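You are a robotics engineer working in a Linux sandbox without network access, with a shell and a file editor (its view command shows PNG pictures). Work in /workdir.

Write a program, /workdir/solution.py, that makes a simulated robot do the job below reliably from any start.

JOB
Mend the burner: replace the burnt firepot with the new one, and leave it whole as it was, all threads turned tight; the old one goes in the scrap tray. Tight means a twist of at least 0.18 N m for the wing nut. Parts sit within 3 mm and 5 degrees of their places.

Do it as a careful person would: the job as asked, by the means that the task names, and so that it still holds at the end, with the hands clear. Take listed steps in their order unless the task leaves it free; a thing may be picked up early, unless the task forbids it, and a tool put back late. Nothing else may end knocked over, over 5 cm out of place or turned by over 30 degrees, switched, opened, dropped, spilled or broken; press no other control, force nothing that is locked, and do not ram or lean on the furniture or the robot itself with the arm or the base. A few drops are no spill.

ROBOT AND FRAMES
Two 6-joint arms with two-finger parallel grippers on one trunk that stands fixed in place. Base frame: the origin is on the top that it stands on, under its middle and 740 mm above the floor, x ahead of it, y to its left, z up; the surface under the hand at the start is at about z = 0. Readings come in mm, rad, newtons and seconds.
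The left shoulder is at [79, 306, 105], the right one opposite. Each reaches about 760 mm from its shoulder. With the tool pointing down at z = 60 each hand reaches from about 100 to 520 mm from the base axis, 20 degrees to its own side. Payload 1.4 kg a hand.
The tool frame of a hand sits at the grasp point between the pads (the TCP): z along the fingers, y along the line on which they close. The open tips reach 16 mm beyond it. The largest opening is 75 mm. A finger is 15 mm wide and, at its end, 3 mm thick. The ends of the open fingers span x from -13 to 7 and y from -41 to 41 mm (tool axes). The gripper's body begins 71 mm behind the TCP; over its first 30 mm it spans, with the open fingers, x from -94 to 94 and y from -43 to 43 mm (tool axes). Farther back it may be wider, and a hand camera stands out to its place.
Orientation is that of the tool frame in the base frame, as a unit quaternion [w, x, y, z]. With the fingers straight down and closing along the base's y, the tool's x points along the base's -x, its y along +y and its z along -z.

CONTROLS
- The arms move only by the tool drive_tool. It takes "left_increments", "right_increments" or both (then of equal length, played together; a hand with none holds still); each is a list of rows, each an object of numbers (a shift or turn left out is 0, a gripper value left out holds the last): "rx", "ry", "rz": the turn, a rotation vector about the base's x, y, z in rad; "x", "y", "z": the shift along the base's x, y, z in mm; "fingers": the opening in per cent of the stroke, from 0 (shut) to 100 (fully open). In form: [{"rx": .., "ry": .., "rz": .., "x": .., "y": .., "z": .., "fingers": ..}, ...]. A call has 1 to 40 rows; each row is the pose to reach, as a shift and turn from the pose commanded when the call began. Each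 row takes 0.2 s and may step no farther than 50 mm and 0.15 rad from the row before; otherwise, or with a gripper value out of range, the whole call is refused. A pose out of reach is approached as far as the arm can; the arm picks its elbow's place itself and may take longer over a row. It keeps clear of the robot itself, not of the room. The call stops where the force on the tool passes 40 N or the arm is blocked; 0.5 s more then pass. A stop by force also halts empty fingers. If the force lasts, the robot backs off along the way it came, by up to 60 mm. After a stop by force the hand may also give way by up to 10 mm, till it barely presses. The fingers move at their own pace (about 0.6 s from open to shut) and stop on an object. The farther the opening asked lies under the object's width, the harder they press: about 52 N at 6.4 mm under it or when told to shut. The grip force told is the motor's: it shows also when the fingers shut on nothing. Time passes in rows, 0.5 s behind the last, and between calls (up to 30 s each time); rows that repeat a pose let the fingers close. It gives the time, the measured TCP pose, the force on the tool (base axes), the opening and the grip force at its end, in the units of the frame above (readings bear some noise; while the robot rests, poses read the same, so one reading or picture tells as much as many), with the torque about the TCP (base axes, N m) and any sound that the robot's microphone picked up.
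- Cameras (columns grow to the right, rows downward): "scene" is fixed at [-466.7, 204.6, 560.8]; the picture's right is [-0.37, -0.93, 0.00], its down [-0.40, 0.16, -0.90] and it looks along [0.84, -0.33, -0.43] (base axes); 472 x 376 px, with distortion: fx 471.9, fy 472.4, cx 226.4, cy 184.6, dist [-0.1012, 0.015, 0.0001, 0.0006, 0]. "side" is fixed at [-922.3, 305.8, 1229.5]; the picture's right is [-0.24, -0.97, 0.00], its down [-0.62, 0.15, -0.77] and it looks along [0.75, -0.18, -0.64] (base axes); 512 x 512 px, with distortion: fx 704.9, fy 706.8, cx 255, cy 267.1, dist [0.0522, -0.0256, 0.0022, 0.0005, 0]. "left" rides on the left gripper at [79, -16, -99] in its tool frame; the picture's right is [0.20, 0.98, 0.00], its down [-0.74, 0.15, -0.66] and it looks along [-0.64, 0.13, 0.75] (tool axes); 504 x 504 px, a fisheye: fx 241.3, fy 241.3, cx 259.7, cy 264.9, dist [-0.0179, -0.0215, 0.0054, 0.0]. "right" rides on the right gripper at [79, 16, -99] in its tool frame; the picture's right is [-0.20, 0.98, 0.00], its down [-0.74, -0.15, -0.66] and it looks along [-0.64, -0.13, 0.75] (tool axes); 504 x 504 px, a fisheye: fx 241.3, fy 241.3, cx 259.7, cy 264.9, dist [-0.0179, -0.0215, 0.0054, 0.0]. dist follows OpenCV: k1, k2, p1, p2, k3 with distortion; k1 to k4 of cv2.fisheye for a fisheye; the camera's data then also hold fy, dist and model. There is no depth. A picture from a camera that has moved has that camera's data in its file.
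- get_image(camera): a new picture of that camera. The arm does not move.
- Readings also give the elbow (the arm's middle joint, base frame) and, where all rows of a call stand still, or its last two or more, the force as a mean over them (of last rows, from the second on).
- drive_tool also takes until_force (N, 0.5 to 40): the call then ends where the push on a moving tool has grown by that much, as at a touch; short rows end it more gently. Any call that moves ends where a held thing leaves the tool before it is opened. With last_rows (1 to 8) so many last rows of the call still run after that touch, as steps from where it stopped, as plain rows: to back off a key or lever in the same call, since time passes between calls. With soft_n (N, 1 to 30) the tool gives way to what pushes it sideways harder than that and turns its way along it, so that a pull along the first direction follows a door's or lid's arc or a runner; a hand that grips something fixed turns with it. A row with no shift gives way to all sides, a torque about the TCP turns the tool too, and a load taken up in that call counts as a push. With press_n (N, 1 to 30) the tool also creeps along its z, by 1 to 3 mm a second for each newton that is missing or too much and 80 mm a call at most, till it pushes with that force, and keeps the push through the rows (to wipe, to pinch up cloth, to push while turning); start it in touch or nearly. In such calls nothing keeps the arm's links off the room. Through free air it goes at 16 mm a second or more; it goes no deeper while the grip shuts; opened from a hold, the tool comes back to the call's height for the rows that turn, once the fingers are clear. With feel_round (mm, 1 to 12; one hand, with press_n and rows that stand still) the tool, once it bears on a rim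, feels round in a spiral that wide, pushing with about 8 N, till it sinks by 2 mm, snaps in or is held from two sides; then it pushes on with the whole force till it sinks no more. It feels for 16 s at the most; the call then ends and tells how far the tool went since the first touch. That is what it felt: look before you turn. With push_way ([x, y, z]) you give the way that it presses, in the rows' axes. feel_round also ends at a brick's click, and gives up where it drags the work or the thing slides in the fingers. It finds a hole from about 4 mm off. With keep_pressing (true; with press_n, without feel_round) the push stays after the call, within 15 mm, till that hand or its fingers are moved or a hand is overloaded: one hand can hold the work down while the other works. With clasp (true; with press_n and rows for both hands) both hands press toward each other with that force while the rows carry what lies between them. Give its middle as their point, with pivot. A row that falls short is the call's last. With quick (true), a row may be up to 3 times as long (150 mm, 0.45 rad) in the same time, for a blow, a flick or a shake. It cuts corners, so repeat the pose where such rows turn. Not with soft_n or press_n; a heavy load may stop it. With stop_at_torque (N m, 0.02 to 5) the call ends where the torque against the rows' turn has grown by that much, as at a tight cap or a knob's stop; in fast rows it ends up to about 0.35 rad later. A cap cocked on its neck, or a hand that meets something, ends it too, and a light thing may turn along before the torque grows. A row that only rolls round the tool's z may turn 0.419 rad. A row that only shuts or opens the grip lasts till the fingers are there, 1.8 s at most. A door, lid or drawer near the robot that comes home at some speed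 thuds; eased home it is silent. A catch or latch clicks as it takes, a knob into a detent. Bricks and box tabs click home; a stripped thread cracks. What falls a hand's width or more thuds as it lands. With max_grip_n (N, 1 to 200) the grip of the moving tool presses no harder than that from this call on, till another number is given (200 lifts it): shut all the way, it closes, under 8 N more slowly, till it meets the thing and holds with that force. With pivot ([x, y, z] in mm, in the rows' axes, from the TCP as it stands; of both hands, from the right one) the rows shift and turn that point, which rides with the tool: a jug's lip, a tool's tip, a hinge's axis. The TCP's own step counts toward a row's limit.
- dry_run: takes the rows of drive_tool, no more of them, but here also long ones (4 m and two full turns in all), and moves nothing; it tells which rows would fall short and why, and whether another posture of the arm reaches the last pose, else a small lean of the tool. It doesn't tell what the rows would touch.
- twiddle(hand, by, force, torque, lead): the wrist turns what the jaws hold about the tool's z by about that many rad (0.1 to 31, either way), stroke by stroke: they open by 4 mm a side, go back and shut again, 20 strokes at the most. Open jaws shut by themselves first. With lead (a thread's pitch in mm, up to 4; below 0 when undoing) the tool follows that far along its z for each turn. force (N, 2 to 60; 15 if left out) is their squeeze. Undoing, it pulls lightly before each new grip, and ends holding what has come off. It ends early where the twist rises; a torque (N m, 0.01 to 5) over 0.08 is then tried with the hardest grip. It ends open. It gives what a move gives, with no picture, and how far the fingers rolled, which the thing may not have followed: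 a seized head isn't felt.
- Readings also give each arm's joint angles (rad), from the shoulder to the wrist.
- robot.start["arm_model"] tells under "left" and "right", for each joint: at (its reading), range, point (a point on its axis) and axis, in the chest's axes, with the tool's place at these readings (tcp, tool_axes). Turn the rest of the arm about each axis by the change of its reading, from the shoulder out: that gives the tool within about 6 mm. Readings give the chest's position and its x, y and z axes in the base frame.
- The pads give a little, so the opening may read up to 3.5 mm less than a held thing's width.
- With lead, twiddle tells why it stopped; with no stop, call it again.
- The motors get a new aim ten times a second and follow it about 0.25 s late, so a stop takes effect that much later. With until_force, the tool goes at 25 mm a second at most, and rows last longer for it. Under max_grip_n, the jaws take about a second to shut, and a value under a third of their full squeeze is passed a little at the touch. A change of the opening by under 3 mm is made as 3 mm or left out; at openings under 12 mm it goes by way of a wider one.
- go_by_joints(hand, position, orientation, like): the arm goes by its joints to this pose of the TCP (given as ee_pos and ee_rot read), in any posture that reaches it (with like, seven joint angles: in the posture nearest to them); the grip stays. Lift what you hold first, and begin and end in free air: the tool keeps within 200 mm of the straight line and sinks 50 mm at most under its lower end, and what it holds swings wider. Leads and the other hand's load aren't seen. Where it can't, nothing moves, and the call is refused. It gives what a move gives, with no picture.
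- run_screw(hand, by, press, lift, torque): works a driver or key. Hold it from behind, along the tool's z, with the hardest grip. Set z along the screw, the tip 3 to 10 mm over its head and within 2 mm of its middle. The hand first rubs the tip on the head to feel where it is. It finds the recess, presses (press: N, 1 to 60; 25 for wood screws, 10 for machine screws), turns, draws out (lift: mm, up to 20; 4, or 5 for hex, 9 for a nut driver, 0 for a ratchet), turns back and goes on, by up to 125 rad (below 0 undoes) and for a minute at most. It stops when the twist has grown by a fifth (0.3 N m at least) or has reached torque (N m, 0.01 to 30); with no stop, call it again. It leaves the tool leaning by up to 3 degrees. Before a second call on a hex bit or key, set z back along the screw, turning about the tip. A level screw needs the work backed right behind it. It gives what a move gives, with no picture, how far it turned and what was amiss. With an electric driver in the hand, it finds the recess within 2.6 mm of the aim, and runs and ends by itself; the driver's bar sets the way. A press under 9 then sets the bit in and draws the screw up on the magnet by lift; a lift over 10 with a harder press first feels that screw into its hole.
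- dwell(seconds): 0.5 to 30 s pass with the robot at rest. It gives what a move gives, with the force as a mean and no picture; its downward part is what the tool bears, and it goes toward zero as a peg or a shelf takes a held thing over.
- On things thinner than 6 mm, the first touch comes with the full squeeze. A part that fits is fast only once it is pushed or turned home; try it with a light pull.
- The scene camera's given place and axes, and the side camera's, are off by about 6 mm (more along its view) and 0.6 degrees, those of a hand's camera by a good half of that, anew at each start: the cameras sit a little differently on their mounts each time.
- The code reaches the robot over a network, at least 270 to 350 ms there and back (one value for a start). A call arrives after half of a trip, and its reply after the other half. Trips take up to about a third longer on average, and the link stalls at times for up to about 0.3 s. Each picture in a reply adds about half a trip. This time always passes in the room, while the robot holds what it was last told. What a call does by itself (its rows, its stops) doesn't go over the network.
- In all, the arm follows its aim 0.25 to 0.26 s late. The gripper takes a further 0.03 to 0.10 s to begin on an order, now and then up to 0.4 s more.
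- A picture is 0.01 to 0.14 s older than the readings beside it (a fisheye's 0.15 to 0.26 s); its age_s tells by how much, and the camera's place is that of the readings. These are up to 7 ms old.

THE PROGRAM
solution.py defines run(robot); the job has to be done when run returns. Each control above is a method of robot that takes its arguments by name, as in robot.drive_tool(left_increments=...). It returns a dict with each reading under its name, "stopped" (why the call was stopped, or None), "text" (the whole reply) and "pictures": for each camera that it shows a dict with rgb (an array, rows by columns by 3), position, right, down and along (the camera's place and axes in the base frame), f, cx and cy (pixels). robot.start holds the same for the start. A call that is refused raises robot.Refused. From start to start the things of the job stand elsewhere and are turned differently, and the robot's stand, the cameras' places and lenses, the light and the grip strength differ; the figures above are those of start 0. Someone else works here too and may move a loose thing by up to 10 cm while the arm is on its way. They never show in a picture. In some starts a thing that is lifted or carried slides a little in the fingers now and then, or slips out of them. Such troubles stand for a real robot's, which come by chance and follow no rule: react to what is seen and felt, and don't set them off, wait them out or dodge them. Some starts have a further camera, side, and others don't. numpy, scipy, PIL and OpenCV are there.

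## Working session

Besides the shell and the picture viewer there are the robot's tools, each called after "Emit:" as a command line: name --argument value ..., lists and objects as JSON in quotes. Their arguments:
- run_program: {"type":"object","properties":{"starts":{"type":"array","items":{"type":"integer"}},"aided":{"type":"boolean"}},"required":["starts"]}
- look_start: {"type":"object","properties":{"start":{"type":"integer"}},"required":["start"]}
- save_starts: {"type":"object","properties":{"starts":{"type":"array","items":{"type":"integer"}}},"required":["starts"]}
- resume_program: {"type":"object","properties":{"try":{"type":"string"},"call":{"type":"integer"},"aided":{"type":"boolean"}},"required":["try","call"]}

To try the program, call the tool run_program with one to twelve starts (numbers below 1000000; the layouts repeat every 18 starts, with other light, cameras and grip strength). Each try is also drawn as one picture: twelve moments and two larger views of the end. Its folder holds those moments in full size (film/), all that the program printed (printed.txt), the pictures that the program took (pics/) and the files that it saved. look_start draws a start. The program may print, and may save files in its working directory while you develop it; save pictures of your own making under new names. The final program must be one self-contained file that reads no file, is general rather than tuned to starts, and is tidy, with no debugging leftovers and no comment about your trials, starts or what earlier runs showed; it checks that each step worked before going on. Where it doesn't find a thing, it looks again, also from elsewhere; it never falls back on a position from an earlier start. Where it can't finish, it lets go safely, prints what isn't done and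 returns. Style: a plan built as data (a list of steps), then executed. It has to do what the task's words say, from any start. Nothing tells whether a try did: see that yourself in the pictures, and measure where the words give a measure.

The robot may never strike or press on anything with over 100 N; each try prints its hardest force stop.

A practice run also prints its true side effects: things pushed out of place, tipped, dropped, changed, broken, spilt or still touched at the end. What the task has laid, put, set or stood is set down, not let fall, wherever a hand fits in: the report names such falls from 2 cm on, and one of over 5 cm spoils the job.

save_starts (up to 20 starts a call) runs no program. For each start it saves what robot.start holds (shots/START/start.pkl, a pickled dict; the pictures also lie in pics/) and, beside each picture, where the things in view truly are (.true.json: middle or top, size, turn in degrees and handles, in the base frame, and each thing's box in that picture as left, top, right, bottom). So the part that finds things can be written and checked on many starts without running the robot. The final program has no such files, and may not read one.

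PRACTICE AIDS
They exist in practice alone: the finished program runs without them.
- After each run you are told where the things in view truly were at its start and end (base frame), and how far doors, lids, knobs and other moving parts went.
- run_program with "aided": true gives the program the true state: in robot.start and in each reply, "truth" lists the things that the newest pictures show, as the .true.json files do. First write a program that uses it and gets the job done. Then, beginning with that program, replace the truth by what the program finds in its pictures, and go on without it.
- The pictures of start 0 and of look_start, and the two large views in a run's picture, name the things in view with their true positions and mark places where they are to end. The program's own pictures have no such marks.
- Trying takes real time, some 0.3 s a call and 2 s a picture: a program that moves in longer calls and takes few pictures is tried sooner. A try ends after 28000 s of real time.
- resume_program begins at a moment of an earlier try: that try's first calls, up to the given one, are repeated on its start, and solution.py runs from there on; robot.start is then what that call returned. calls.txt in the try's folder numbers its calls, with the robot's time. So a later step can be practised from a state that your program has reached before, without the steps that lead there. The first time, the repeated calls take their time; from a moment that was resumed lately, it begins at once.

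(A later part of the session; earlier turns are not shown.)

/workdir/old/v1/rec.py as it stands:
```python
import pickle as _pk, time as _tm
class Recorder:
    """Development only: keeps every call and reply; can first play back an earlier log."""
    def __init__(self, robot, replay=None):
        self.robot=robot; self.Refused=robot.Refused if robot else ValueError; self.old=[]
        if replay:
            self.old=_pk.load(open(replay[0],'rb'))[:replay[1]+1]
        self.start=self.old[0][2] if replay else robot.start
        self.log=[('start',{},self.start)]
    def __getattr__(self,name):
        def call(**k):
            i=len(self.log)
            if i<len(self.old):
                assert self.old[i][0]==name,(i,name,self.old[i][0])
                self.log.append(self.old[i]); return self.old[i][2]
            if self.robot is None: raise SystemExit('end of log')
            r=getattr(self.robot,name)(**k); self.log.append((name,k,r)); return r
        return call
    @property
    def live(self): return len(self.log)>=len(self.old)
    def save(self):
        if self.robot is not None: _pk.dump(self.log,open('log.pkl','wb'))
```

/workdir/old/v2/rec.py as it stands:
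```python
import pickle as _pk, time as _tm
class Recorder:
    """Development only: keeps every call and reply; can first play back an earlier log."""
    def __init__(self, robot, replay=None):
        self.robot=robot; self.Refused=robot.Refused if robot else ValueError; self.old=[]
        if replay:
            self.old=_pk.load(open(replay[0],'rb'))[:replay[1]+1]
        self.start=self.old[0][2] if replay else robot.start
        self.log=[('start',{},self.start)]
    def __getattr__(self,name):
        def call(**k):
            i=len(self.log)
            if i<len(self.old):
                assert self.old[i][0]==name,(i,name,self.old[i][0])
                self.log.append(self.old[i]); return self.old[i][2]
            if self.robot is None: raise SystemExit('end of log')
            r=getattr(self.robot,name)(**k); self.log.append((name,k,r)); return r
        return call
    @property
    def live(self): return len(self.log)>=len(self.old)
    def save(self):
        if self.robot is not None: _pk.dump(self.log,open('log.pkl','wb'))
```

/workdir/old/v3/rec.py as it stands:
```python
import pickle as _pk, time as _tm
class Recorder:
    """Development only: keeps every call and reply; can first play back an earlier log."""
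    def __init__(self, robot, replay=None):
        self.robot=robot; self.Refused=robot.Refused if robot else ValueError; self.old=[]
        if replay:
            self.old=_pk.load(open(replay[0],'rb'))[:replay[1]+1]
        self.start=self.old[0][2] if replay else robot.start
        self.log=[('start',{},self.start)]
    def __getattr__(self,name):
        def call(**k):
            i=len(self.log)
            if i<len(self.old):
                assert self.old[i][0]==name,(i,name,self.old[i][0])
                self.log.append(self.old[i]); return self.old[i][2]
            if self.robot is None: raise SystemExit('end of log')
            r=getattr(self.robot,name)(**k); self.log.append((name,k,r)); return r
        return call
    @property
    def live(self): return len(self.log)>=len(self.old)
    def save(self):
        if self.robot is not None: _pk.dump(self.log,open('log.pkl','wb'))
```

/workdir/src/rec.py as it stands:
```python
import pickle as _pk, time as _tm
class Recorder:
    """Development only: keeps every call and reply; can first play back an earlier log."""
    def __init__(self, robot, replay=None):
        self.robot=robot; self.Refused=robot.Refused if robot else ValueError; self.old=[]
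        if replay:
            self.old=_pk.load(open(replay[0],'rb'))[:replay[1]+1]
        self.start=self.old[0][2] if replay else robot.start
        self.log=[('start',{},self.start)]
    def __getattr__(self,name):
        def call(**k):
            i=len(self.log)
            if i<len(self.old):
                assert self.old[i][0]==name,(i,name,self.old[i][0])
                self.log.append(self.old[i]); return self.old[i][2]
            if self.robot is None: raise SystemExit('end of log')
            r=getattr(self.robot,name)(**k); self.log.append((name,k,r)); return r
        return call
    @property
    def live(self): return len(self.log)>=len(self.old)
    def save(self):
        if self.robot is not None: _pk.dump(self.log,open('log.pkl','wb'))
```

```bash
cd /workdir; cat build.sh; cat src/a_*.py src/b_*.py
```

```text
#!/bin/bash
# usage: build.sh final | build.sh dev [run n] | build.sh to FILE
cd /workdir
core() { first=1; for f in src/[a-i]_*.py; do [ $first ] || { echo; echo; }; first=; cat $f; done; }
if [ "$1" = final ]; then core > solution.py; exit; fi
if [ -n "$2" ]; then R="REPLAY=('/workdir/runs/$2/log.pkl',$3)"; else R="REPLAY=None"; fi
(core; cat src/rec.py; echo "$R"; echo "DROPS=${DROPS:-None}"; cat src/z_dev.py) > solution.py
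import itertools
from collections import namedtuple

import cv2
import numpy as np
from scipy import ndimage
from scipy.linalg import block_diag
from scipy.spatial import ConvexHull
from scipy.spatial.transform import Rotation

# ---------------------------------------------------------------- frames

UP = np.array([0.0, 0.0, 1.0])
DOWN = np.diag([-1.0, 1.0, -1.0])


def turn(vector):
    return cv2.Rodrigues(np.array(vector, float))[0]


def turn_of(matrix):
    return Rotation.from_matrix(matrix[:3, :3]).as_rotvec()


def spin(angle):
    c, s = np.cos(angle), np.sin(angle)
    return np.array([[c, -s, 0], [s, c, 0], [0, 0, 1.0]])


def frame(place=(0, 0, 0), axes=None):
    out = np.eye(4)
    out[:3, 3] = place
    if axes is not None:
        out[:3, :3] = axes
    return out


def flat(x, y, yaw, z=0.0):
    return frame((x, y, z), spin(yaw))


def inv(pose):
    return frame(-pose[:3, :3].T @ pose[:3, 3], pose[:3, :3].T)


def raised(pose, height):
    return frame((0, 0, height)) @ pose


def withdrawn(tool, distance):
    """A tool's pose drawn back, as nearly upward as the planes of its fingers allow."""
    across = tool[:3, 1]
    return frame(distance * unit(UP - across * across[2])) @ tool


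def carry(pose, points):
    return np.asarray(points, float) @ pose[:3, :3].T + pose[:3, 3]


def yaw_of(pose):
    return np.arctan2(pose[1, 0], pose[0, 0])


def wrap(angle, period=2 * np.pi):
    return (angle + period / 2) % period - period / 2


def first(items):
    return items[0]


def norm(vector):
    return float(np.linalg.norm(vector))


def unit(vectors):
    vectors = np.asarray(vectors, float)
    return vectors / np.maximum(np.linalg.norm(vectors, axis=-1, keepdims=True), 1e-9)


def nudged(pose, step):
    """The pose shifted by step[:3] and turned by step[3:], both in its own axes."""
    return pose @ frame(step[:3], turn(step[3:]))


def apart(pose, other):
    """The step that leads from pose to other, in the axes of pose."""
    step = inv(pose) @ other
    return np.r_[step[:3, 3], turn_of(step)]


def between(pose, other, share):
    return nudged(pose, apart(pose, other) * share)


def tilt_of(pose):
    return np.arccos(np.clip(pose[2, 2], -1, 1))


# ---------------------------------------------------------------- pictures

class Picture:
    """One picture with its lens; pose is the camera's frame as the robot tells it."""

    def __init__(self, data):
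        self.rgb = np.ascontiguousarray(data["rgb"], np.uint8)
        axes = np.array([data["right"], data["down"], data["along"]], float).T
        self.pose = frame(data["position"], Rotation.from_matrix(axes).as_matrix())
        self.focal = np.array([data["f"], data.get("fy", data["f"])], float)
        self.middle = np.array([data["cx"], data["cy"]], float)
        self.dist = np.r_[np.array(data.get("dist", []), float), np.zeros(5)][:5]
        self.fisheye = data.get("model") == "fisheye"
        self.height, self.width = self.rgb.shape[:2]
        self.light = cv2.GaussianBlur((self.rgb.astype(np.float32) / 255) ** 1.4, (0, 0), 0.6)
        self.tone = 255 * np.sqrt(self.light + 0.002)

    def pixels(self, points):
        """Pixels of points given in the camera's frame."""
        x, y, z = np.moveaxis(np.asarray(points, float), -1, 0)
        k = self.dist
        if self.fisheye:
            r = np.maximum(np.hypot(x, y), 1e-9)
            a = np.minimum(np.arctan2(r, z), 2.0)
            s = a * (1 + a ** 2 * (k[0] + a ** 2 * (k[1] + a ** 2 * (k[2] + a ** 2 * k[3])))) / r
            u, v = x * s, y * s
        else:
            z = np.maximum(z, 0.6 * np.hypot(x, y) + 1e-6)
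            x, y = x / z, y / z
            q = x * x + y * y
            s = 1 + q * (k[0] + q * (k[1] + q * k[4]))
            u = x * s + 2 * k[2] * x * y + k[3] * (q + 2 * x * x)
            v = y * s + 2 * k[3] * x * y + k[2] * (q + 2 * y * y)
        return np.stack([u, v], -1) * self.focal + self.middle

    def rays(self, pixels):
        """Unit rays, in the camera's frame, through these pixels."""
        want = (np.asarray(pixels, float) - self.middle) / self.focal
        guess = want.copy()
        for _ in range(8):
            a = np.maximum(np.linalg.norm(guess, axis=-1, keepdims=True), 1e-9)
            if self.fisheye:
                ray = np.concatenate([guess / a * np.sin(a), np.cos(a)], -1)
            else:
                ray = unit(np.concatenate([guess, np.ones_like(a)], -1))
            guess += want - (self.pixels(ray) - self.middle) / self.focal
        return ray

    def inside(self, pixels, margin=3):
        u, v = np.moveaxis(pixels, -1, 0)
        ok = (u > margin) & (v > margin) & (u < self.width - 1 - margin) & (v < self.height - 1 - margin)
        if self.fisheye:
            ok &= np.linalg.norm(pixels - self.middle, axis=-1) < 1.05 * self.focal[0] - margin
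        return ok


def sample(image, pixels):
    """Interpolated values of an image at an array of pixels."""
    spots = np.ascontiguousarray(pixels, np.float32).reshape(-1, 2)
    count = len(spots)
    spots = np.concatenate([spots, np.zeros((-count % 512 + 512 * (count == 0), 2), np.float32)])
    values = cv2.remap(image, spots.reshape(-1, 512, 2), None, cv2.INTER_LINEAR, borderMode=cv2.BORDER_REPLICATE)
    return values.reshape(len(spots), -1)[:count].reshape(pixels.shape[:-1] + image.shape[2:])


# ---------------------------------------------------------------- shapes

class Shape:
    """Convex solids that hide things, and points along the edges that show in a picture."""

    def __init__(self, gap=3.0):
        self.gap = gap
        self.solids = []
        self.corners = []
        self.edges = np.zeros((0, 13))

    def edge(self, a, b, faces=None, ends=0.0):
        """An edge from a to b; with the normals of its two faces it shows only as an outline."""
        a, b = np.array(a, float), np.array(b, float)
        length = norm(b - a)
        count = max(1, int(round(length / self.gap)))
        points = a + np.outer((np.arange(count) + 0.5) / count, b - a)
        rest = np.r_[(b - a) / length, np.zeros(6) if faces is None else np.ravel(faces), length / count]
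        self.edges = np.vstack([self.edges, np.c_[points, np.tile(rest, (count, 1))]])

    def loop(self, points):
        for a, b in zip(points, np.roll(points, -1, 0)):
            self.edge(a, b)

    def solid(self, points, drawn=True, sharp=0.9):
        hull = ConvexHull(np.array(points, float))
        planes = hull.equations
        self.solids.append(planes[np.unique(np.round(planes, 4), axis=0, return_index=True)[1]])
        self.corners.append(hull.points[hull.vertices])
        for i, neighbours in enumerate(hull.neighbors if drawn else []):
            for k, j in enumerate(neighbours):
                bend = np.arccos(np.clip(planes[i, :3] @ planes[j, :3], -1, 1))
                if j > i and bend > 0.02:
                    a, b = hull.points[np.delete(hull.simplices[i], k)]
                    self.edge(a, b, None if bend > sharp else planes[[i, j], :3])
        return self

    def add(self, other, pose=np.eye(4), drawn=True):
        axes = pose[:3, :3]
        for planes, corners in zip(other.solids, other.corners):
            normals = planes[:, :3] @ axes.T
            self.solids.append(np.c_[normals, planes[:, 3] - normals @ pose[:3, 3]])
            self.corners.append(carry(pose, corners))
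        if drawn:
            e = other.edges
            moved = [carry(pose, e[:, :3])] + [e[:, i:i + 3] @ axes.T for i in (3, 6, 9)] + [e[:, 12:]]
            self.edges = np.vstack([self.edges, np.hstack(moved)])
        return self

    def hides(self, eye, points, grow=-0.15):
        """Which of the points lie in or behind the solids, grown by so many mm, as seen from the eye."""
        rays = np.asarray(points - eye, np.float32).T
        hidden = np.zeros(len(points), bool)
        for planes in self.solids:
            start = (planes[:, :3] @ eye + planes[:, 3] - grow).astype(np.float32)
            slope = planes[:, :3].astype(np.float32) @ rays + np.float32(1e-12)
            at = -start[:, None] / slope
            hidden |= np.where(slope < 0, at, 0).max(0).clip(0) < np.where(slope > 0, at, 1).min(0).clip(None, 1)
        return hidden

    def showing(self, eye):
        """The edge points that can be seen from the eye, given in the shape's frame."""
        e = self.edges
        view = e[:, :3] - eye
        e = e[(view * e[:, 6:9]).sum(1) * (view * e[:, 9:12]).sum(1) <= 0]
        return e[~self.hides(eye, e[:, :3])]


def ring(length, width, radius, z, steps=4):
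    """A rectangle with round corners, about the z axis."""
    points = []
    for k, (sx, sy) in enumerate([(1, 1), (-1, 1), (-1, -1), (1, -1)]):
        for a in (k + np.linspace(0, 1, steps + 1 if radius else 1)) * np.pi / 2:
            points.append([sx * (length / 2 - radius) + radius * np.cos(a),
                           sy * (width / 2 - radius) + radius * np.sin(a), z])
    return np.array(points)


def disc(radius, z, steps=16):
    a = np.arange(steps) * 2 * np.pi / steps
    return np.c_[radius * np.cos(a), radius * np.sin(a), np.full(steps, z)]


def block(length, width, low, high, radius=0):
    return np.vstack([ring(length, width, radius, low), ring(length, width, radius, high)])


def rod(radius, low, high, steps=16):
    return np.vstack([disc(radius, low, steps), disc(radius, high, steps)])
# ---------------------------------------------------------------- fitting shapes to pictures

def doubt(shift, tilt, about=(0, 0, 0)):
    """Covariance of a pose step: shifts in mm, and turns in degrees about a point."""
    shift = np.broadcast_to(shift, 3)
    tilt = np.radians(np.broadcast_to(tilt, 3))
    ways = [np.r_[a * s, 0, 0, 0] for a, s in zip(np.eye(3), shift)]
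    ways += [np.r_[np.cross(about, a), a] * t for a, t in zip(np.eye(3), tilt)]
    return np.array(ways).T @ np.array(ways) + np.diag([1e-4] * 3 + [1e-9] * 3)


def unhidden(points, screens):
    """Which points of the camera's frame no screen hides; a screen is a shape, its pose and a margin."""
    keep = np.ones(len(points), bool)
    for screen, place, grow in screens:
        back = inv(place)
        keep[keep] = ~screen.hides(back[:3, 3], carry(back, points[keep]), grow)
    return keep


def edges_in_view(picture, shape, pose, screens):
    """The edge points of a shape that show at this pose in the camera's frame."""
    edges = shape.showing(inv(pose)[:3, 3])
    edges = edges[picture.inside(picture.pixels(carry(pose, edges[:, :3])))]
    return edges[unhidden(carry(pose, edges[:, :3]), screens)]


def outline(picture, edges, pose):
    """The pixels of edge points, the edges' normals there, and a weight for the length that each stands for."""
    pixels = picture.pixels(carry(pose, edges[:, :3]))
    along = picture.pixels(carry(pose, edges[:, :3] + edges[:, 3:6] * edges[:, 12:])) - pixels
    return pixels, unit(along)[:, ::-1] * [1, -1], np.minimum(np.linalg.norm(along, axis=1), 6) / 4


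def edge_profiles(picture, pixels, normals, offsets):
    """How sharply the colour changes along each normal, and the factor that turns this into contrast."""
    spots = pixels[:, None] + normals[:, None] * offsets[None, :, None]
    across, along = normals[:, None] * 0.6, normals[:, None, ::-1] * [0.9, -0.9]
    ahead, behind = (sum(sample(picture.light, spots + side * across + k * along) for k in (-1, 0, 1)) / 3
                     for side in (1, -1))
    return np.linalg.norm(ahead - behind, axis=-1), 106 / np.sqrt((ahead + behind).mean(-1) / 2 + 0.002)


def edge_maps(picture):
    """For eight directions, how likely an edge across that direction is at each pixel."""
    if not hasattr(picture, "maps"):
        gx, gy = (cv2.Sobel(picture.tone, cv2.CV_32F, i, 1 - i, scale=0.125) for i in (1, 0))
        whole = np.sqrt((gx ** 2 + gy ** 2).sum(-1)) + 1e-3
        picture.maps = []
        for a in np.arange(8) * np.pi / 8:
            part = np.linalg.norm(gx * np.cos(a) + gy * np.sin(a), axis=-1)
            likely = (part / whole) ** 6 * part ** 2 / (part ** 2 + 60)
            picture.maps.append(cv2.GaussianBlur(likely.astype(np.float32), (0, 0), 1.2))
    return picture.maps


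def best_shifts(picture, pixels, normals, weights, reach, count):
    """The shifts of an outline, in pixels, at which it lies best on the picture's edges, each with its merit."""
    maps = [np.pad(m, reach) for m in edge_maps(picture)]
    total = np.zeros((2 * reach + 1,) * 2, np.float32)
    ways = np.round(np.arctan2(normals[:, 1], normals[:, 0]) * 8 / np.pi).astype(int) % 8
    for (u, v), way, weight in zip(np.round(pixels).astype(int), ways, weights):
        total += weight * maps[way][v:v + 2 * reach + 1, u:u + 2 * reach + 1]
    rows, columns = np.nonzero(total == cv2.dilate(total, np.ones((5, 5))))
    order = np.argsort(-total[rows, columns])[:count]
    return zip(np.c_[columns[order], rows[order]] - reach, total[rows, columns][order] - 0.12 * weights.sum())


def slopes(picture, pose, points):
    """Change of the points' pixels with a step of the pose."""
    base = picture.pixels(carry(pose, points))
    sizes = [0.05] * 3 + [0.0005] * 3
    return np.stack([(picture.pixels(carry(nudged(pose, s * w), points)) - base) / s
                     for s, w in zip(sizes, np.eye(6))], -1)


def nearest_edges(picture, pixels, normals, spread):
    """Offset of the likeliest edge along each normal, and the trust in it."""
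    offsets = np.arange(-2.5 * spread - 1, 2.5 * spread + 1.01, 0.5)
    p, gain = edge_profiles(picture, pixels, normals, offsets)
    left, mid, right = p[:, :-2], p[:, 1:-1], p[:, 2:]
    at = offsets[1:-1] + 0.25 * (left - right) / np.minimum(left - 2 * mid + right, -1e-9)
    peak = (mid >= left) & (mid > right)
    power = (mid * gain[:, 1:-1]) ** 2
    likely = np.where(peak, power / (power + 50) * np.exp(-0.5 * (np.where(peak, at, 0) / spread) ** 2), 0)
    total = likely.sum(1)
    return (likely * np.where(peak, at, 0)).sum(1) / (total + 1e-9), likely.max(1)


class Fit:
    """A shape's pose in the camera's frame, with the share and number of its edge points that match."""

    def __init__(self, pose, share=0.0, count=0.0, cost=0.0, cover=None):
        self.pose, self.share, self.count, self.cost, self.cover = pose, share, count, cost, cover
        self.colour = 1.0
        self.merit = count - 0.25 * count / max(share, 0.01) - 0.5 * cost


def settle(picture, shape, pose, guess, cover, screens=()):
    """Draw a shape's edges on to the nearest ones in the picture; guess and cover are the prior."""
    stiff = np.linalg.inv(cover)
    for spreads in ((3, 2, 2, 1.4), (1.4, 1, 1, 0.7, 0.7)):
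        edges = edges_in_view(picture, shape, pose, screens)
        if len(edges) < 8:
            return Fit(pose)
        for spread in spreads:
            pixels, normals, weights = outline(picture, edges, pose)
            offsets, trust = nearest_edges(picture, pixels, normals, spread)
            rows = np.einsum("ni,nij->nj", normals, slopes(picture, pose, edges[:, :3]))
            heft = weights * trust / (trust + 0.15) / spread ** 2
            known = rows.T @ (rows * heft[:, None]) + stiff
            pose = nudged(pose, np.linalg.solve(known, rows.T @ (heft * offsets) - stiff @ apart(guess, pose)))
    pixels, normals, weights = outline(picture, edges, pose)
    count = weights @ nearest_edges(picture, pixels, normals, 0.8)[1]
    off = apart(guess, pose)
    return Fit(pose, count / weights.sum(), count, off @ stiff @ off, np.linalg.inv(known))


def likely_fits(picture, shape, guesses, cover, screens, reach, tries):
    """Fits of a shape whose picture may lie up to reach pixels from where one of the guesses puts it."""
    starts = []
    for guess in guesses:
        edges = edges_in_view(picture, shape, guess, screens)
        if len(edges) < 8:
            continue
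        rows = slopes(picture, guess, edges[:, :3]).reshape(-1, 6) * 2 / np.sqrt(len(edges))
        gain = np.linalg.solve(rows.T @ rows + np.linalg.inv(cover), rows.T * 2 / np.sqrt(len(edges)))
        for shift, merit in best_shifts(picture, *outline(picture, edges, guess), reach, 2):
            starts.append((merit, nudged(guess, gain @ np.tile(shift, len(edges))), guess))
    starts.sort(key=lambda start: -start[0])
    return [settle(picture, shape, pose, guess, cover, screens) for _, pose, guess in starts[:tries]]


def locate(picture, shape, guesses, cover, screens=(), reach=12, tries=3):
    fits = likely_fits(picture, shape, guesses, cover, screens, reach, tries)
    return max(fits, key=lambda fit: fit.merit, default=Fit(np.eye(4)))
```

```bash
cd /workdir; cat src/c_*.py src/d_*.py src/e_*.py
```

```text
# ---------------------------------------------------------------- the arms' geometry

JOINT_AXES = (2, 1, 1, 1, 0, 2)
JOINT_STEPS = np.array([[0, 0, 0], [20, 0, 0], [0, 0, 264], [245, 0, 60], [0, 0, -74], [0, 0, 0.0]])
TCP_STEP = np.array([-44, 0, -166.3])
JOINT_ZEROS = np.array([0, 0, 1, 1, 1, 0]) * np.pi / 2

# Balls that cover the arm, as link, x, y, z and radius; link 6 is the tool.
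ARM_BALLS = np.array(
    [[1, 0, 0, z, 43] for z in (30, 90, 150, 210, 264)] + [[2, x, 0, 58, 43] for x in (20, 75, 130, 190, 245)]
    + [[3, 0, 0, -60, 46], [3, 45, 0, -74, 42], [3, 70, 0, -74, 42]]
    + [[6, -44, 0, -135, 40], [6, -44, 0, -98, 40], [6, 10, 0, -122, 14], [6, 45, 0, -113, 14], [6, 79, 0, -104, 24]]
    + [[6, x, y, -76, 21] for x in (-78, -44, -10) for y in (-32, 0, 32)], float)

# Points on a finger, from the corners of its tip, knee and root, and balls over the rest; y counts from its pad.
FINGER_CORNERS = np.array([[[7.3, 0, 16], [7.3, 3, 16], [-3.6, 0, 16], [-3.6, 3, 16]],
                           [[7.7, 0, -13], [7.8, 7.6, -13], [-28, 0, -13], [-24, 7, -13]],
                           [[8, 0, -43], [8, 20, -43], [-55, 0, -43], [-48, 19, -43]]])
FINGER_POINTS = np.vstack([*np.linspace(*FINGER_CORNERS[:2], 4), *np.linspace(*FINGER_CORNERS[1:], 3)[1:]])
FINGER_BALLS = np.vstack([np.c_[FINGER_POINTS, np.zeros(len(FINGER_POINTS))],
                          [[-52, 12, -62, 16], [-28, 12, -60, 16], [-5, 14, -62, 16]]])


def finger_balls(opening):
    one = FINGER_BALLS + [0, opening / 2, 0, 0]
    return np.vstack([one, one * [1, -1, 1, 1]])


class Linkage:
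    """One arm's kinematics; its six angles turn about the base's z, y, y, y, x and z when all are zero."""

    def __init__(self, start, side):
        model = start["arm_model"][side]
        self.foot = frame(start["chest position"], np.array(start["chest axes"], float).T) @ frame(
            np.r_[model["point"][0][:2], 0])
        mirror = np.sign(model["axis"][0][2])
        self.signs = np.array([mirror, 1, 1, 1, -mirror, -mirror])
        self.low, self.high = np.sort([self.angles(ends) for ends in np.array(model["range"]).T], 0)

    def angles(self, readings):
        return (np.delete(np.array(readings, float), 2) - JOINT_ZEROS) * self.signs

    def links(self, angles):
        """The frame of each joint, then the tool's, for one posture or an array of them."""
        out = [self.foot]
        for step, axis, angle in zip(JOINT_STEPS, JOINT_AXES, np.moveaxis(angles, -1, 0)):
            i, j = (axis + 1) % 3, (axis + 2) % 3
            link = np.tile(frame(step), np.shape(angle) + (1, 1))
            link[..., i, i] = link[..., j, j] = np.cos(angle)
            link[..., j, i], link[..., i, j] = np.sin(angle), -np.sin(angle)
            out.append(out[-1] @ link)
        return np.stack(out[1:] + [out[-1] @ frame(TCP_STEP, DOWN)], -3)

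    def tool(self, angles):
        return self.links(angles)[..., 6, :, :]

    def solve(self, pose):
        """The angles for a tool pose, elbow up, and the room that is left to the arm's full stretch."""
        local = inv(self.foot) @ pose
        axes = local[:3, :3] @ DOWN
        wrist = local[:3, 3] - axes @ TCP_STEP
        swing = np.arctan2(wrist[1], wrist[0])
        rest = spin(-swing) @ axes
        pitch = np.arctan2(rest[0, 2], rest[2, 2])
        out = np.hypot(wrist[0], wrist[1]) - JOINT_STEPS[1, 0] - JOINT_STEPS[4, 2] * np.sin(pitch)
        up = wrist[2] - JOINT_STEPS[4, 2] * np.cos(pitch)
        upper, lower, span = norm(JOINT_STEPS[2]), norm(JOINT_STEPS[3]), np.hypot(out, up)
        bend = np.arccos(np.clip((span ** 2 - upper ** 2 - lower ** 2) / (2 * upper * lower), -1, 1))
        shoulder = np.arctan2(out, up) - np.arctan2(lower * np.sin(bend), upper + lower * np.cos(bend))
        elbow = bend - np.arctan2(JOINT_STEPS[3, 0], JOINT_STEPS[3, 2])
        angles = np.array([swing, shoulder, elbow, pitch - shoulder - elbow,
                           -np.arcsin(np.clip(rest[1, 2], -1, 1)), np.arctan2(rest[1, 0], rest[1, 1])])
        return angles, (upper + lower - 5 - span) / 200

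    def rates(self, angles, point):
        """How a point of the tool's frame shifts, and how the tool turns, with each joint."""
        links = self.links(angles)
        axes = links[np.arange(6), :3, JOINT_AXES]
        return np.vstack([np.cross(axes, carry(links[6], point) - links[:6, :3, 3]).T, axes.T])

    def room(self, angles):
        return np.minimum(angles - self.low, self.high - angles).min(-1)

    def balls(self, angles, balls):
        """The middles of these balls at one posture or an array of them."""
        links = self.links(angles)[..., balls[:, 0].astype(int), :3, :]
        return np.einsum("...nij,nj->...ni", links[..., :3], balls[:, 1:4]) + links[..., 3]
# ---------------------------------------------------------------- the things of the job (mm)

BASE_TOP, POT_SEAT, BAR_SEAT, NUT_SEAT, STUD_TOP, STUD_X = 50.0, 22.0, 82.0, 87.0, 95.0, 68.0
POT_HEIGHT, TRAY_FLOOR, PAD, PITCH = 60.0, 4.0, 10.0, 1.0
LEAFLET_FOOT, LEAFLET_CARD = (420.0, 193.0), np.array([[-96.5, 0.0], [46.0, 264.0]])


def base_shape():
    """The burner's base with its pocket, the pillars, the studs, and room for its air tube on either side."""
    shape = Shape().solid(block(180, 104, 0, POT_SEAT), drawn=False)
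    shape.edges = Shape().solid(block(180, 104, 0, BASE_TOP)).edges
    shape.loop(ring(84.5, 48.4, 0, BASE_TOP + 0.2))
    for side in (-1, 1):
        x = side * STUD_X
        shape.solid(block(180, 28, 0, BASE_TOP) + [0, side * 38, 0], drawn=False)
        shape.solid(block(48, 104, 0, BASE_TOP) + [side * 66, 0, 0], drawn=False)
        shape.solid(block(36, 32, 6, 43) + [0, side * 66, 0], drawn=False)
        shape.solid(rod(7.8, BASE_TOP, BAR_SEAT, 6) + [x, 0, 0], sharp=1.3)
        shape.solid(rod(2.5, BAR_SEAT, STUD_TOP, 8) + [x, 0, 0], drawn=False)
    return shape


def pot_shape():
    shape = Shape().solid(block(90, 54, 28, POT_HEIGHT, 8)).solid(block(80, 44, 0, 28, 4))
    shape.loop(ring(84, 48, 6, POT_HEIGHT + 0.2))
    return shape


def bar_shape():
    shape = Shape().solid(block(164, 28, 0, 5))
    shape.solid(np.vstack([ring(52, 24, 0, 5.1), ring(32, 24, 0, 20)]), sharp=0.6)
    for x in (-STUD_X, STUD_X):
        shape.loop(disc(4, 5.2, 8) + [x, 0, 0])
    return shape


def finger_shape(gap):
    """Both fingers at this opening and the gripper's body, in the tool's frame."""
    shape = Shape(2.0)
    for side in (-1, 1):
        def at(*points):
            return (np.array(points, float) + [0, gap / 2, 0]) * [1, side, 1]
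        tip = [[7, 0.1, 15], [7.5, 2.8, 15], [-3.6, 0.1, 15], [-3.6, 2.8, 15]]
        knee = [[7.7, 0, -13], [7.8, 7.6, -13], [-16.3, 0.1, 0.5], [-28, 1, -13], [-24, 7, -13]]
        root = [[8, 0, -43], [7.9, 19.9, -42.6], [-43.5, 2, -29.5], [-66, 2, -56], [-60, 25, -56], [8, 27, -60],
                [8, 0, -60]]
        shape.solid(at(*tip, *knee), drawn=False)
        shape.solid(at(*knee, *root), drawn=False)
        shape.solid(at([8, 0, -58], [8, 28, -58], [-66, 0, -56], [-66, 28, -56], [-20, 0, -90], [-20, 26, -90],
                       [-66, 0, -90]), drawn=False)
        for a, b in ((tip[0], tip[1]), (tip[1], knee[1]), (knee[1], root[1])):
            shape.edge(*at(a, b))
        for a, b in ((tip[0], tip[2]), (tip[2], knee[2]), (knee[2], root[2])):
            shape.edge(*at(a, b), faces=[[-0.7, 0, 0.7], [0, -side, 0]])
    shape.solid(block(84, 100, -200, -66) - [44, 0, 0], drawn=False)
    return shape


def nut_shape():
    shape = Shape(1.5).solid(np.vstack([disc(7.0, 0), disc(7.4, 10.8)]))
    shape.loop(disc(3.75, 10.8, 12))
    wing = [(5.5, 1), (12.2, 5.4), (18.7, 14.7), (17.3, 21.2), (14.7, 22.4), (9.7, 21.4), (5.5, 8.7)]
    for side in (-1, 1):
        shape.solid([[side * r, y, z] for r, z in wing for y in (-2.0, 2.0)], sharp=1.3)
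    return shape


def tray_shape():
    shape = Shape(4.0).solid(block(124, 94, 0, TRAY_FLOOR, 8), drawn=False)
    shape.edges = Shape(4.0).solid(block(130, 100, 0, 20.5, 11), sharp=np.pi).edges
    shape.loop(ring(126, 96, 10, 22))
    return shape


def leaflet_shape():
    """A card that leans back on two ribs, over a flat foot."""
    shape = Shape().solid([[x, y + back, z] for x in (-210, 210) for y, z in LEAFLET_CARD for back in (0, 3)], drawn=False)
    return shape.solid([[x, y, z] for x in (-128, 128) for y, z in ((-90, 2), (80, 2), (5, 183))], drawn=False)


def stand_shape():
    """The mast between the arms, and the arms' feet."""
    shape = Shape().solid(rod(52, 0, 125, 8), drawn=False)
    shape.solid(np.vstack([disc(26, 100, 8), disc(26, 650, 8) - [185, 0, 0]]), drawn=False)
    for y in (-300, 300):
        shape.solid(block(90, 210, 0, 6) + [60, y, 0], drawn=False)
        shape.solid(rod(48, 0, 100, 8) + [60, y, 0], drawn=False)
    return shape
# ---------------------------------------------------------------- what is known

class Trouble(Exception):
    """A step didn't go as planned."""


class Belief:
    """A Kalman filter; its users each own a part of the mean."""

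    def __init__(self):
        self.mean, self.cover = np.zeros(0), np.zeros((0, 0))

    def add(self, spread):
        self.mean = np.r_[self.mean, np.zeros(len(spread))]
        self.cover = block_diag(self.cover, np.diag(np.square(spread)))
        return np.arange(len(self.mean))[-len(spread):]

    def loosen(self, part, cover):
        self.cover[np.ix_(part, part)] += cover

    def fade(self, part, keep, spread):
        """Forget a share of what is known of a part whose own spread is given."""
        self.mean[part] *= keep
        self.cover[part] *= keep
        self.cover[:, part] *= keep
        self.loosen(part, np.diag(np.square(spread)) * (1 - keep ** 2))

    def slope(self, pose_at, part):
        """How a pose that depends on this part of the mean changes with it."""
        pose, slope = pose_at(self.mean), np.zeros((6, len(self.mean)))
        for i in part:
            slope[:, i] = apart(pose, pose_at(self.mean + 1e-4 * (np.arange(len(self.mean)) == i))) * 1e4
        return slope

    def surprise(self, slope, off, noise):
        return off @ np.linalg.solve(slope @ self.cover @ slope.T + noise, off)

    def learn(self, slope, off, noise):
        gain = self.cover @ slope.T @ np.linalg.inv(slope @ self.cover @ slope.T + noise)
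        self.mean = self.mean + gain @ off
        self.cover = self.cover - gain @ slope @ self.cover
        self.cover = (self.cover + self.cover.T) / 2


# ---------------------------------------------------------------- one arm, its hand and its camera

FRICTION = np.array([0.0045, 0.011, 0.009, 0.005, 0.006, 0.007])
SOFTNESS = np.array([0, 0.04, 0.054, 0.25, 0.25, 0.25]) / 1000
BIAS, DRIFT = np.full(6, 0.004), np.array([1.0] * 3 + [0.003] * 3)
BACKLASH = np.array([0.003, 0.0008, 0.0005, 0.001, 0.0013, 0.001])
JITTER = np.array([0.6] * 3 + [0.002] * 3)
ERRORS = np.r_[np.radians([1.3, 1.1, 1.0, 1.8, 1.6, 2.5]), 1.0, 0.6, 1.2, [0.003] * 3]
STROKE = 75.0


def paced(count):
    """Shares of a way for rows that start and end gently; none is longer than 1 / count."""
    steps = np.r_[0.4, 0.75, np.ones(max(count - 2, 0)), 0.65, 0.3] if count > 2 else np.ones(count)
    return np.cumsum(steps) / steps.sum()


class Hand:
    """Moves one arm and keeps an estimate of where its fingers truly are.

    The shared belief holds what sets the true tool apart from the read one: an offset for each joint,
    a fixed step at the tool, and a step that changes with the posture. The hand's own belief holds what sets
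    the readings apart from the commands, friction aside: a bias for each joint, a drift of the commanded
    pose, and the sag under a load."""

    def __init__(self, robot, side, belief):
        self.robot, self.side, self.belief = robot, side, belief
        self.linkage = Linkage(robot.start, side)
        self.geared = self.linkage.angles(robot.start[side + "_joint angles"])
        self.take(robot.start)
        self.command = self.linkage.tool(self.angles)
        self.opening = self.gap
        self.load = None
        self.barred = []
        self.servo = Belief()
        self.bias, self.drift, heft = self.servo.add(BIAS), self.servo.add(DRIFT), self.servo.add([0.3])
        self.servo.mean[heft] = 1.0
        self.mount = inv(self.command) @ Picture(robot.start["pictures"][side]).pose
        self.part = belief.add(np.r_[ERRORS, JITTER])
        belief.mean[self.part[[2, 3, 6]]] = -0.01, 0.015, -0.7

    def take(self, reply):
        self.angles = self.linkage.angles(reply[self.side + "_joint angles"])
        self.geared = np.clip(self.geared, self.angles - BACKLASH, self.angles + BACKLASH)
        self.force = np.array(reply[self.side + "_force"], float)
        self.torque = np.array(reply[self.side + "_ft_torque"], float)
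        self.gap = float(reply[self.side + "_finger_gap"])

    def pose_at(self, mean, angles=None):
        errors = mean[self.part]
        angles = self.geared if angles is None else angles
        return nudged(self.linkage.tool(angles + errors[:6]), errors[6:12] + errors[12:])

    @property
    def tool(self):
        return self.pose_at(self.belief.mean)

    @property
    def burden(self):
        """Balls that cover the load, in the tool's frame."""
        return self.load.load(self.load.local) if self.load else None

    def solve(self, pose):
        """The readings at which the tool truly has this pose, and their distance from the joints' ends."""
        errors = self.belief.mean[self.part]
        angles, stretch = self.linkage.solve(pose @ inv(nudged(np.eye(4), errors[6:12] + errors[12:])))
        angles = angles - errors[:6]
        barred = [np.abs(angles - posture)[:4].max() - 0.25 for posture in self.barred]
        return angles, min(self.linkage.room(angles), stretch, *barred)

    def leaning(self, pose, most=1.0, room=0.04):
        """The pose, leant outward as little as is needed to reach it."""
        about = np.cross(unit((pose[:3, 3] - self.linkage.foot[:3, 3]) * [1, 1, 0]), UP)
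        for lean in np.arange(0, most + 0.01, 0.02):
            leant = frame(pose[:3, 3], turn(about * lean) @ pose[:3, :3])
            if self.solve(leant)[1] > room:
                return leant
        return pose

    def balls(self, angles, opening=None, load=None):
        """Middles and radii of the balls that cover arm, fingers and load, at one posture or an array of them."""
        at_tool = np.vstack([finger_balls(self.gap if opening is None else opening)] + ([] if load is None else [load]))
        balls = np.vstack([ARM_BALLS, np.c_[np.full(len(at_tool), 6), at_tool]])
        return self.linkage.balls(angles + self.belief.mean[self.part[:6]], balls), balls[:, 4]

    # -- moving

    def sag_slope(self, angles):
        """How the readings' lag behind their aims depends on the hand's own belief, at this posture."""
        weight, middle = (self.load.weight, carry(self.load.local, self.load.middle)) if self.load else (0, UP)
        levers = self.linkage.rates(angles, middle)[2]
        return np.c_[np.eye(6), np.linalg.pinv(self.linkage.rates(angles, np.zeros(3))), -weight * SOFTNESS * levers]

    def sag(self, angles):
        return np.clip(self.sag_slope(angles) @ self.servo.mean, -0.08, 0.08)

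    def aims(self, goals):
        """Joint aims that lead past these goals by the joints' friction, and the readings expected at the end."""
        last, lead = self.angles, self.linkage.solve(self.command)[0] + self.sag(self.angles) - self.angles
        lead = np.clip(lead, -1.4 * FRICTION, 1.4 * FRICTION)
        aims, geared = [], self.geared
        for goal in goals:
            moving, way = np.abs(goal - geared) > 0.0012, np.sign(goal - geared)
            lead = np.where(moving, way * FRICTION, lead * 0.5)
            geared, last = np.where(moving, goal, geared), np.where(moving, goal + way * BACKLASH, last)
            aims.append(np.clip(last + lead - self.sag(last), self.linkage.low + 0.004, self.linkage.high - 0.004))
        return aims, last

    def send(self, poses, opening=None, quick=False, **options):
        """Command these poses, one to a row where the step allows it; tells why the call stopped, or None."""
        rows, last = [], self.command
        for pose in poses:
            step = apart(last, pose)
            count = int(max(norm(step[:3]) / 49, norm(step[3:]) / 0.147) / (3 if quick else 1)) + 1
            rows += [between(last, pose, (k + 1) / count) for k in range(count)]
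            last = pose
        if opening is not None:
            self.opening = opening
        if quick:
            options["quick"] = True
        for start in range(0, len(rows), 40):
            increments = []
            for pose in rows[start:start + 40]:
                step = np.r_[pose[:3, 3] - self.command[:3, 3], turn_of(pose[:3, :3] @ self.command[:3, :3].T)]
                increments.append(dict(zip(("x", "y", "z", "rx", "ry", "rz"), map(float, step))))
                if opening is not None:
                    increments[-1]["fingers"] = float(np.clip(100 * opening / STROKE, 0, 100))
            reply = self.robot.drive_tool(**{self.side + "_increments": increments}, **options)
            self.take(reply)
            self.command = pose
            if "robot's body" in reply["text"]:
                self.barred.append(self.linkage.solve(last)[0])
            if reply["stopped"] or "out of reach" in reply["text"]:
                self.servo.fade(self.drift, 0.0, 3 * DRIFT)
                sag = self.sag(self.angles) if self.load and self.holds(self.load) else np.zeros(6)
                self.command = self.linkage.tool(self.angles - sag + np.clip(sag, -FRICTION, FRICTION))
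                return reply["stopped"] or "held back from a pose out of reach"
        return None

    def drive(self, goals, opening=None, free=True, wait=0, **options):
        """Lead the readings along joint goals; in free air, learn from where they end."""
        before = self.angles
        moved = np.abs(goals[-1] - before) @ [1, 1, 1, 0.5, 0.5, 0.3]
        self.servo.fade(self.bias, np.exp(-3.7 * moved), BIAS)
        aims, expected = self.aims(goals)
        stopped = self.send([self.command] * wait + list(self.linkage.tool(np.array(aims))), opening, **options)
        if free and not stopped:
            noise = np.where(np.abs(expected - before) > 0.001, 0.002, 0.006)
            self.servo.learn(self.sag_slope(self.angles), np.clip(self.angles - expected, -0.02, 0.02), np.diag(noise ** 2))
        self.belief.fade(self.part[12:], np.exp(-np.sqrt(20 * moved)), JITTER)
        self.belief.loosen(self.part[:12], np.diag(0.001 * moved * ERRORS ** 2))
        return stopped

    def line(self, pose, step=30.0, origin=None):
        """Joint goals along the straight way to a pose."""
        origin = self.tool if origin is None else origin
        way = apart(origin, pose)
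        count = int(max(norm(way[:3]) / step, norm(way[3:]) / 0.11)) + 1
        return [self.solve(between(origin, pose, share))[0] for share in paced(count)]

    def arc(self, origin, goal, step=42.0, swing=0.25):
        """Joint goals along the even turn of all joints from one posture to another."""
        poses = self.linkage.tool(np.linspace(origin, goal, 9))
        steps = np.array([apart(a, b) for a, b in zip(poses, poses[1:])]) * 8
        count = max(np.linalg.norm(steps[:, :3], axis=1).max() / step, np.linalg.norm(steps[:, 3:], axis=1).max() / swing)
        return [origin + (goal - origin) * share for share in paced(int(count) + 1)]

    def miss(self, pose):
        """How far the tool is from a pose, in mm; its height counts less than its place and turn."""
        tool = self.tool
        return norm(np.r_[(pose[:3, 3] - tool[:3, 3]) * [1, 1, 0.5], 45 * apart(tool, pose)[3:]])

    def go(self, goals, opening=None, **options):
        stopped = self.drive(goals, opening, **options)
        if stopped:
            raise Trouble("the %s arm was %s" % (self.side, stopped))

    def reach(self, pose, within=1.2, step=20.0, tries=4, free=True):
        """Go straight to a pose, and trim till the tool is within so many mm of it."""
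        for _ in range(tries):
            if self.miss(pose) < within:
                break
            self.go(self.line(pose, step), free=free)

    def rise(self, height, step=15.0, free=True):
        pose = (raised if self.load else withdrawn)(self.tool, height)
        self.go(self.line(self.leaning(pose, room=0.02), step), free=free)

    def lower(self, pose, heights):
        """Aim at these heights over a pose, till the tool bears on something; gives the height it is at."""
        for height in heights:
            stopped = self.drive(self.line(raised(pose, height), 5), free=False)
            if stopped or self.tool[2, 3] - pose[2, 3] > height + 5:
                break
        return self.tool[2, 3] - pose[2, 3]

    def grip(self, opening):
        self.send([self.command] * 2, opening)

    def let_go(self, opening):
        """Neither push nor bear any more, then open."""
        self.load = None
        self.drive([self.geared] * 3, free=False)
        self.grip(opening)

    def holds(self, thing):
        return abs(self.gap - thing.width) < 2.5

    # -- looking

    def frame_picture(self, data):
        """A picture of this hand's camera, tied to the posture and the opening at which it was taken."""
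        picture, angles = Picture(data), self.geared
        picture.part = self.part
        picture.pose_at = lambda mean: self.pose_at(mean, angles) @ self.mount
        picture.fingers = finger_shape(self.gap)
        picture.hand = self
        return picture

    def look(self):
        return self.frame_picture(self.robot.get_image(camera=self.side)["pictures"][self.side])

    def find_mount(self, picture):
        """Set the camera's place on the hand from the fingers in its picture."""
        fit = locate(picture, picture.fingers, [inv(self.mount)], doubt(3.5, 0.2, self.mount[:3, 3]), reach=18)
        if fit.share > 0.6:
            self.mount = inv(fit.pose)
        return fit.share
```

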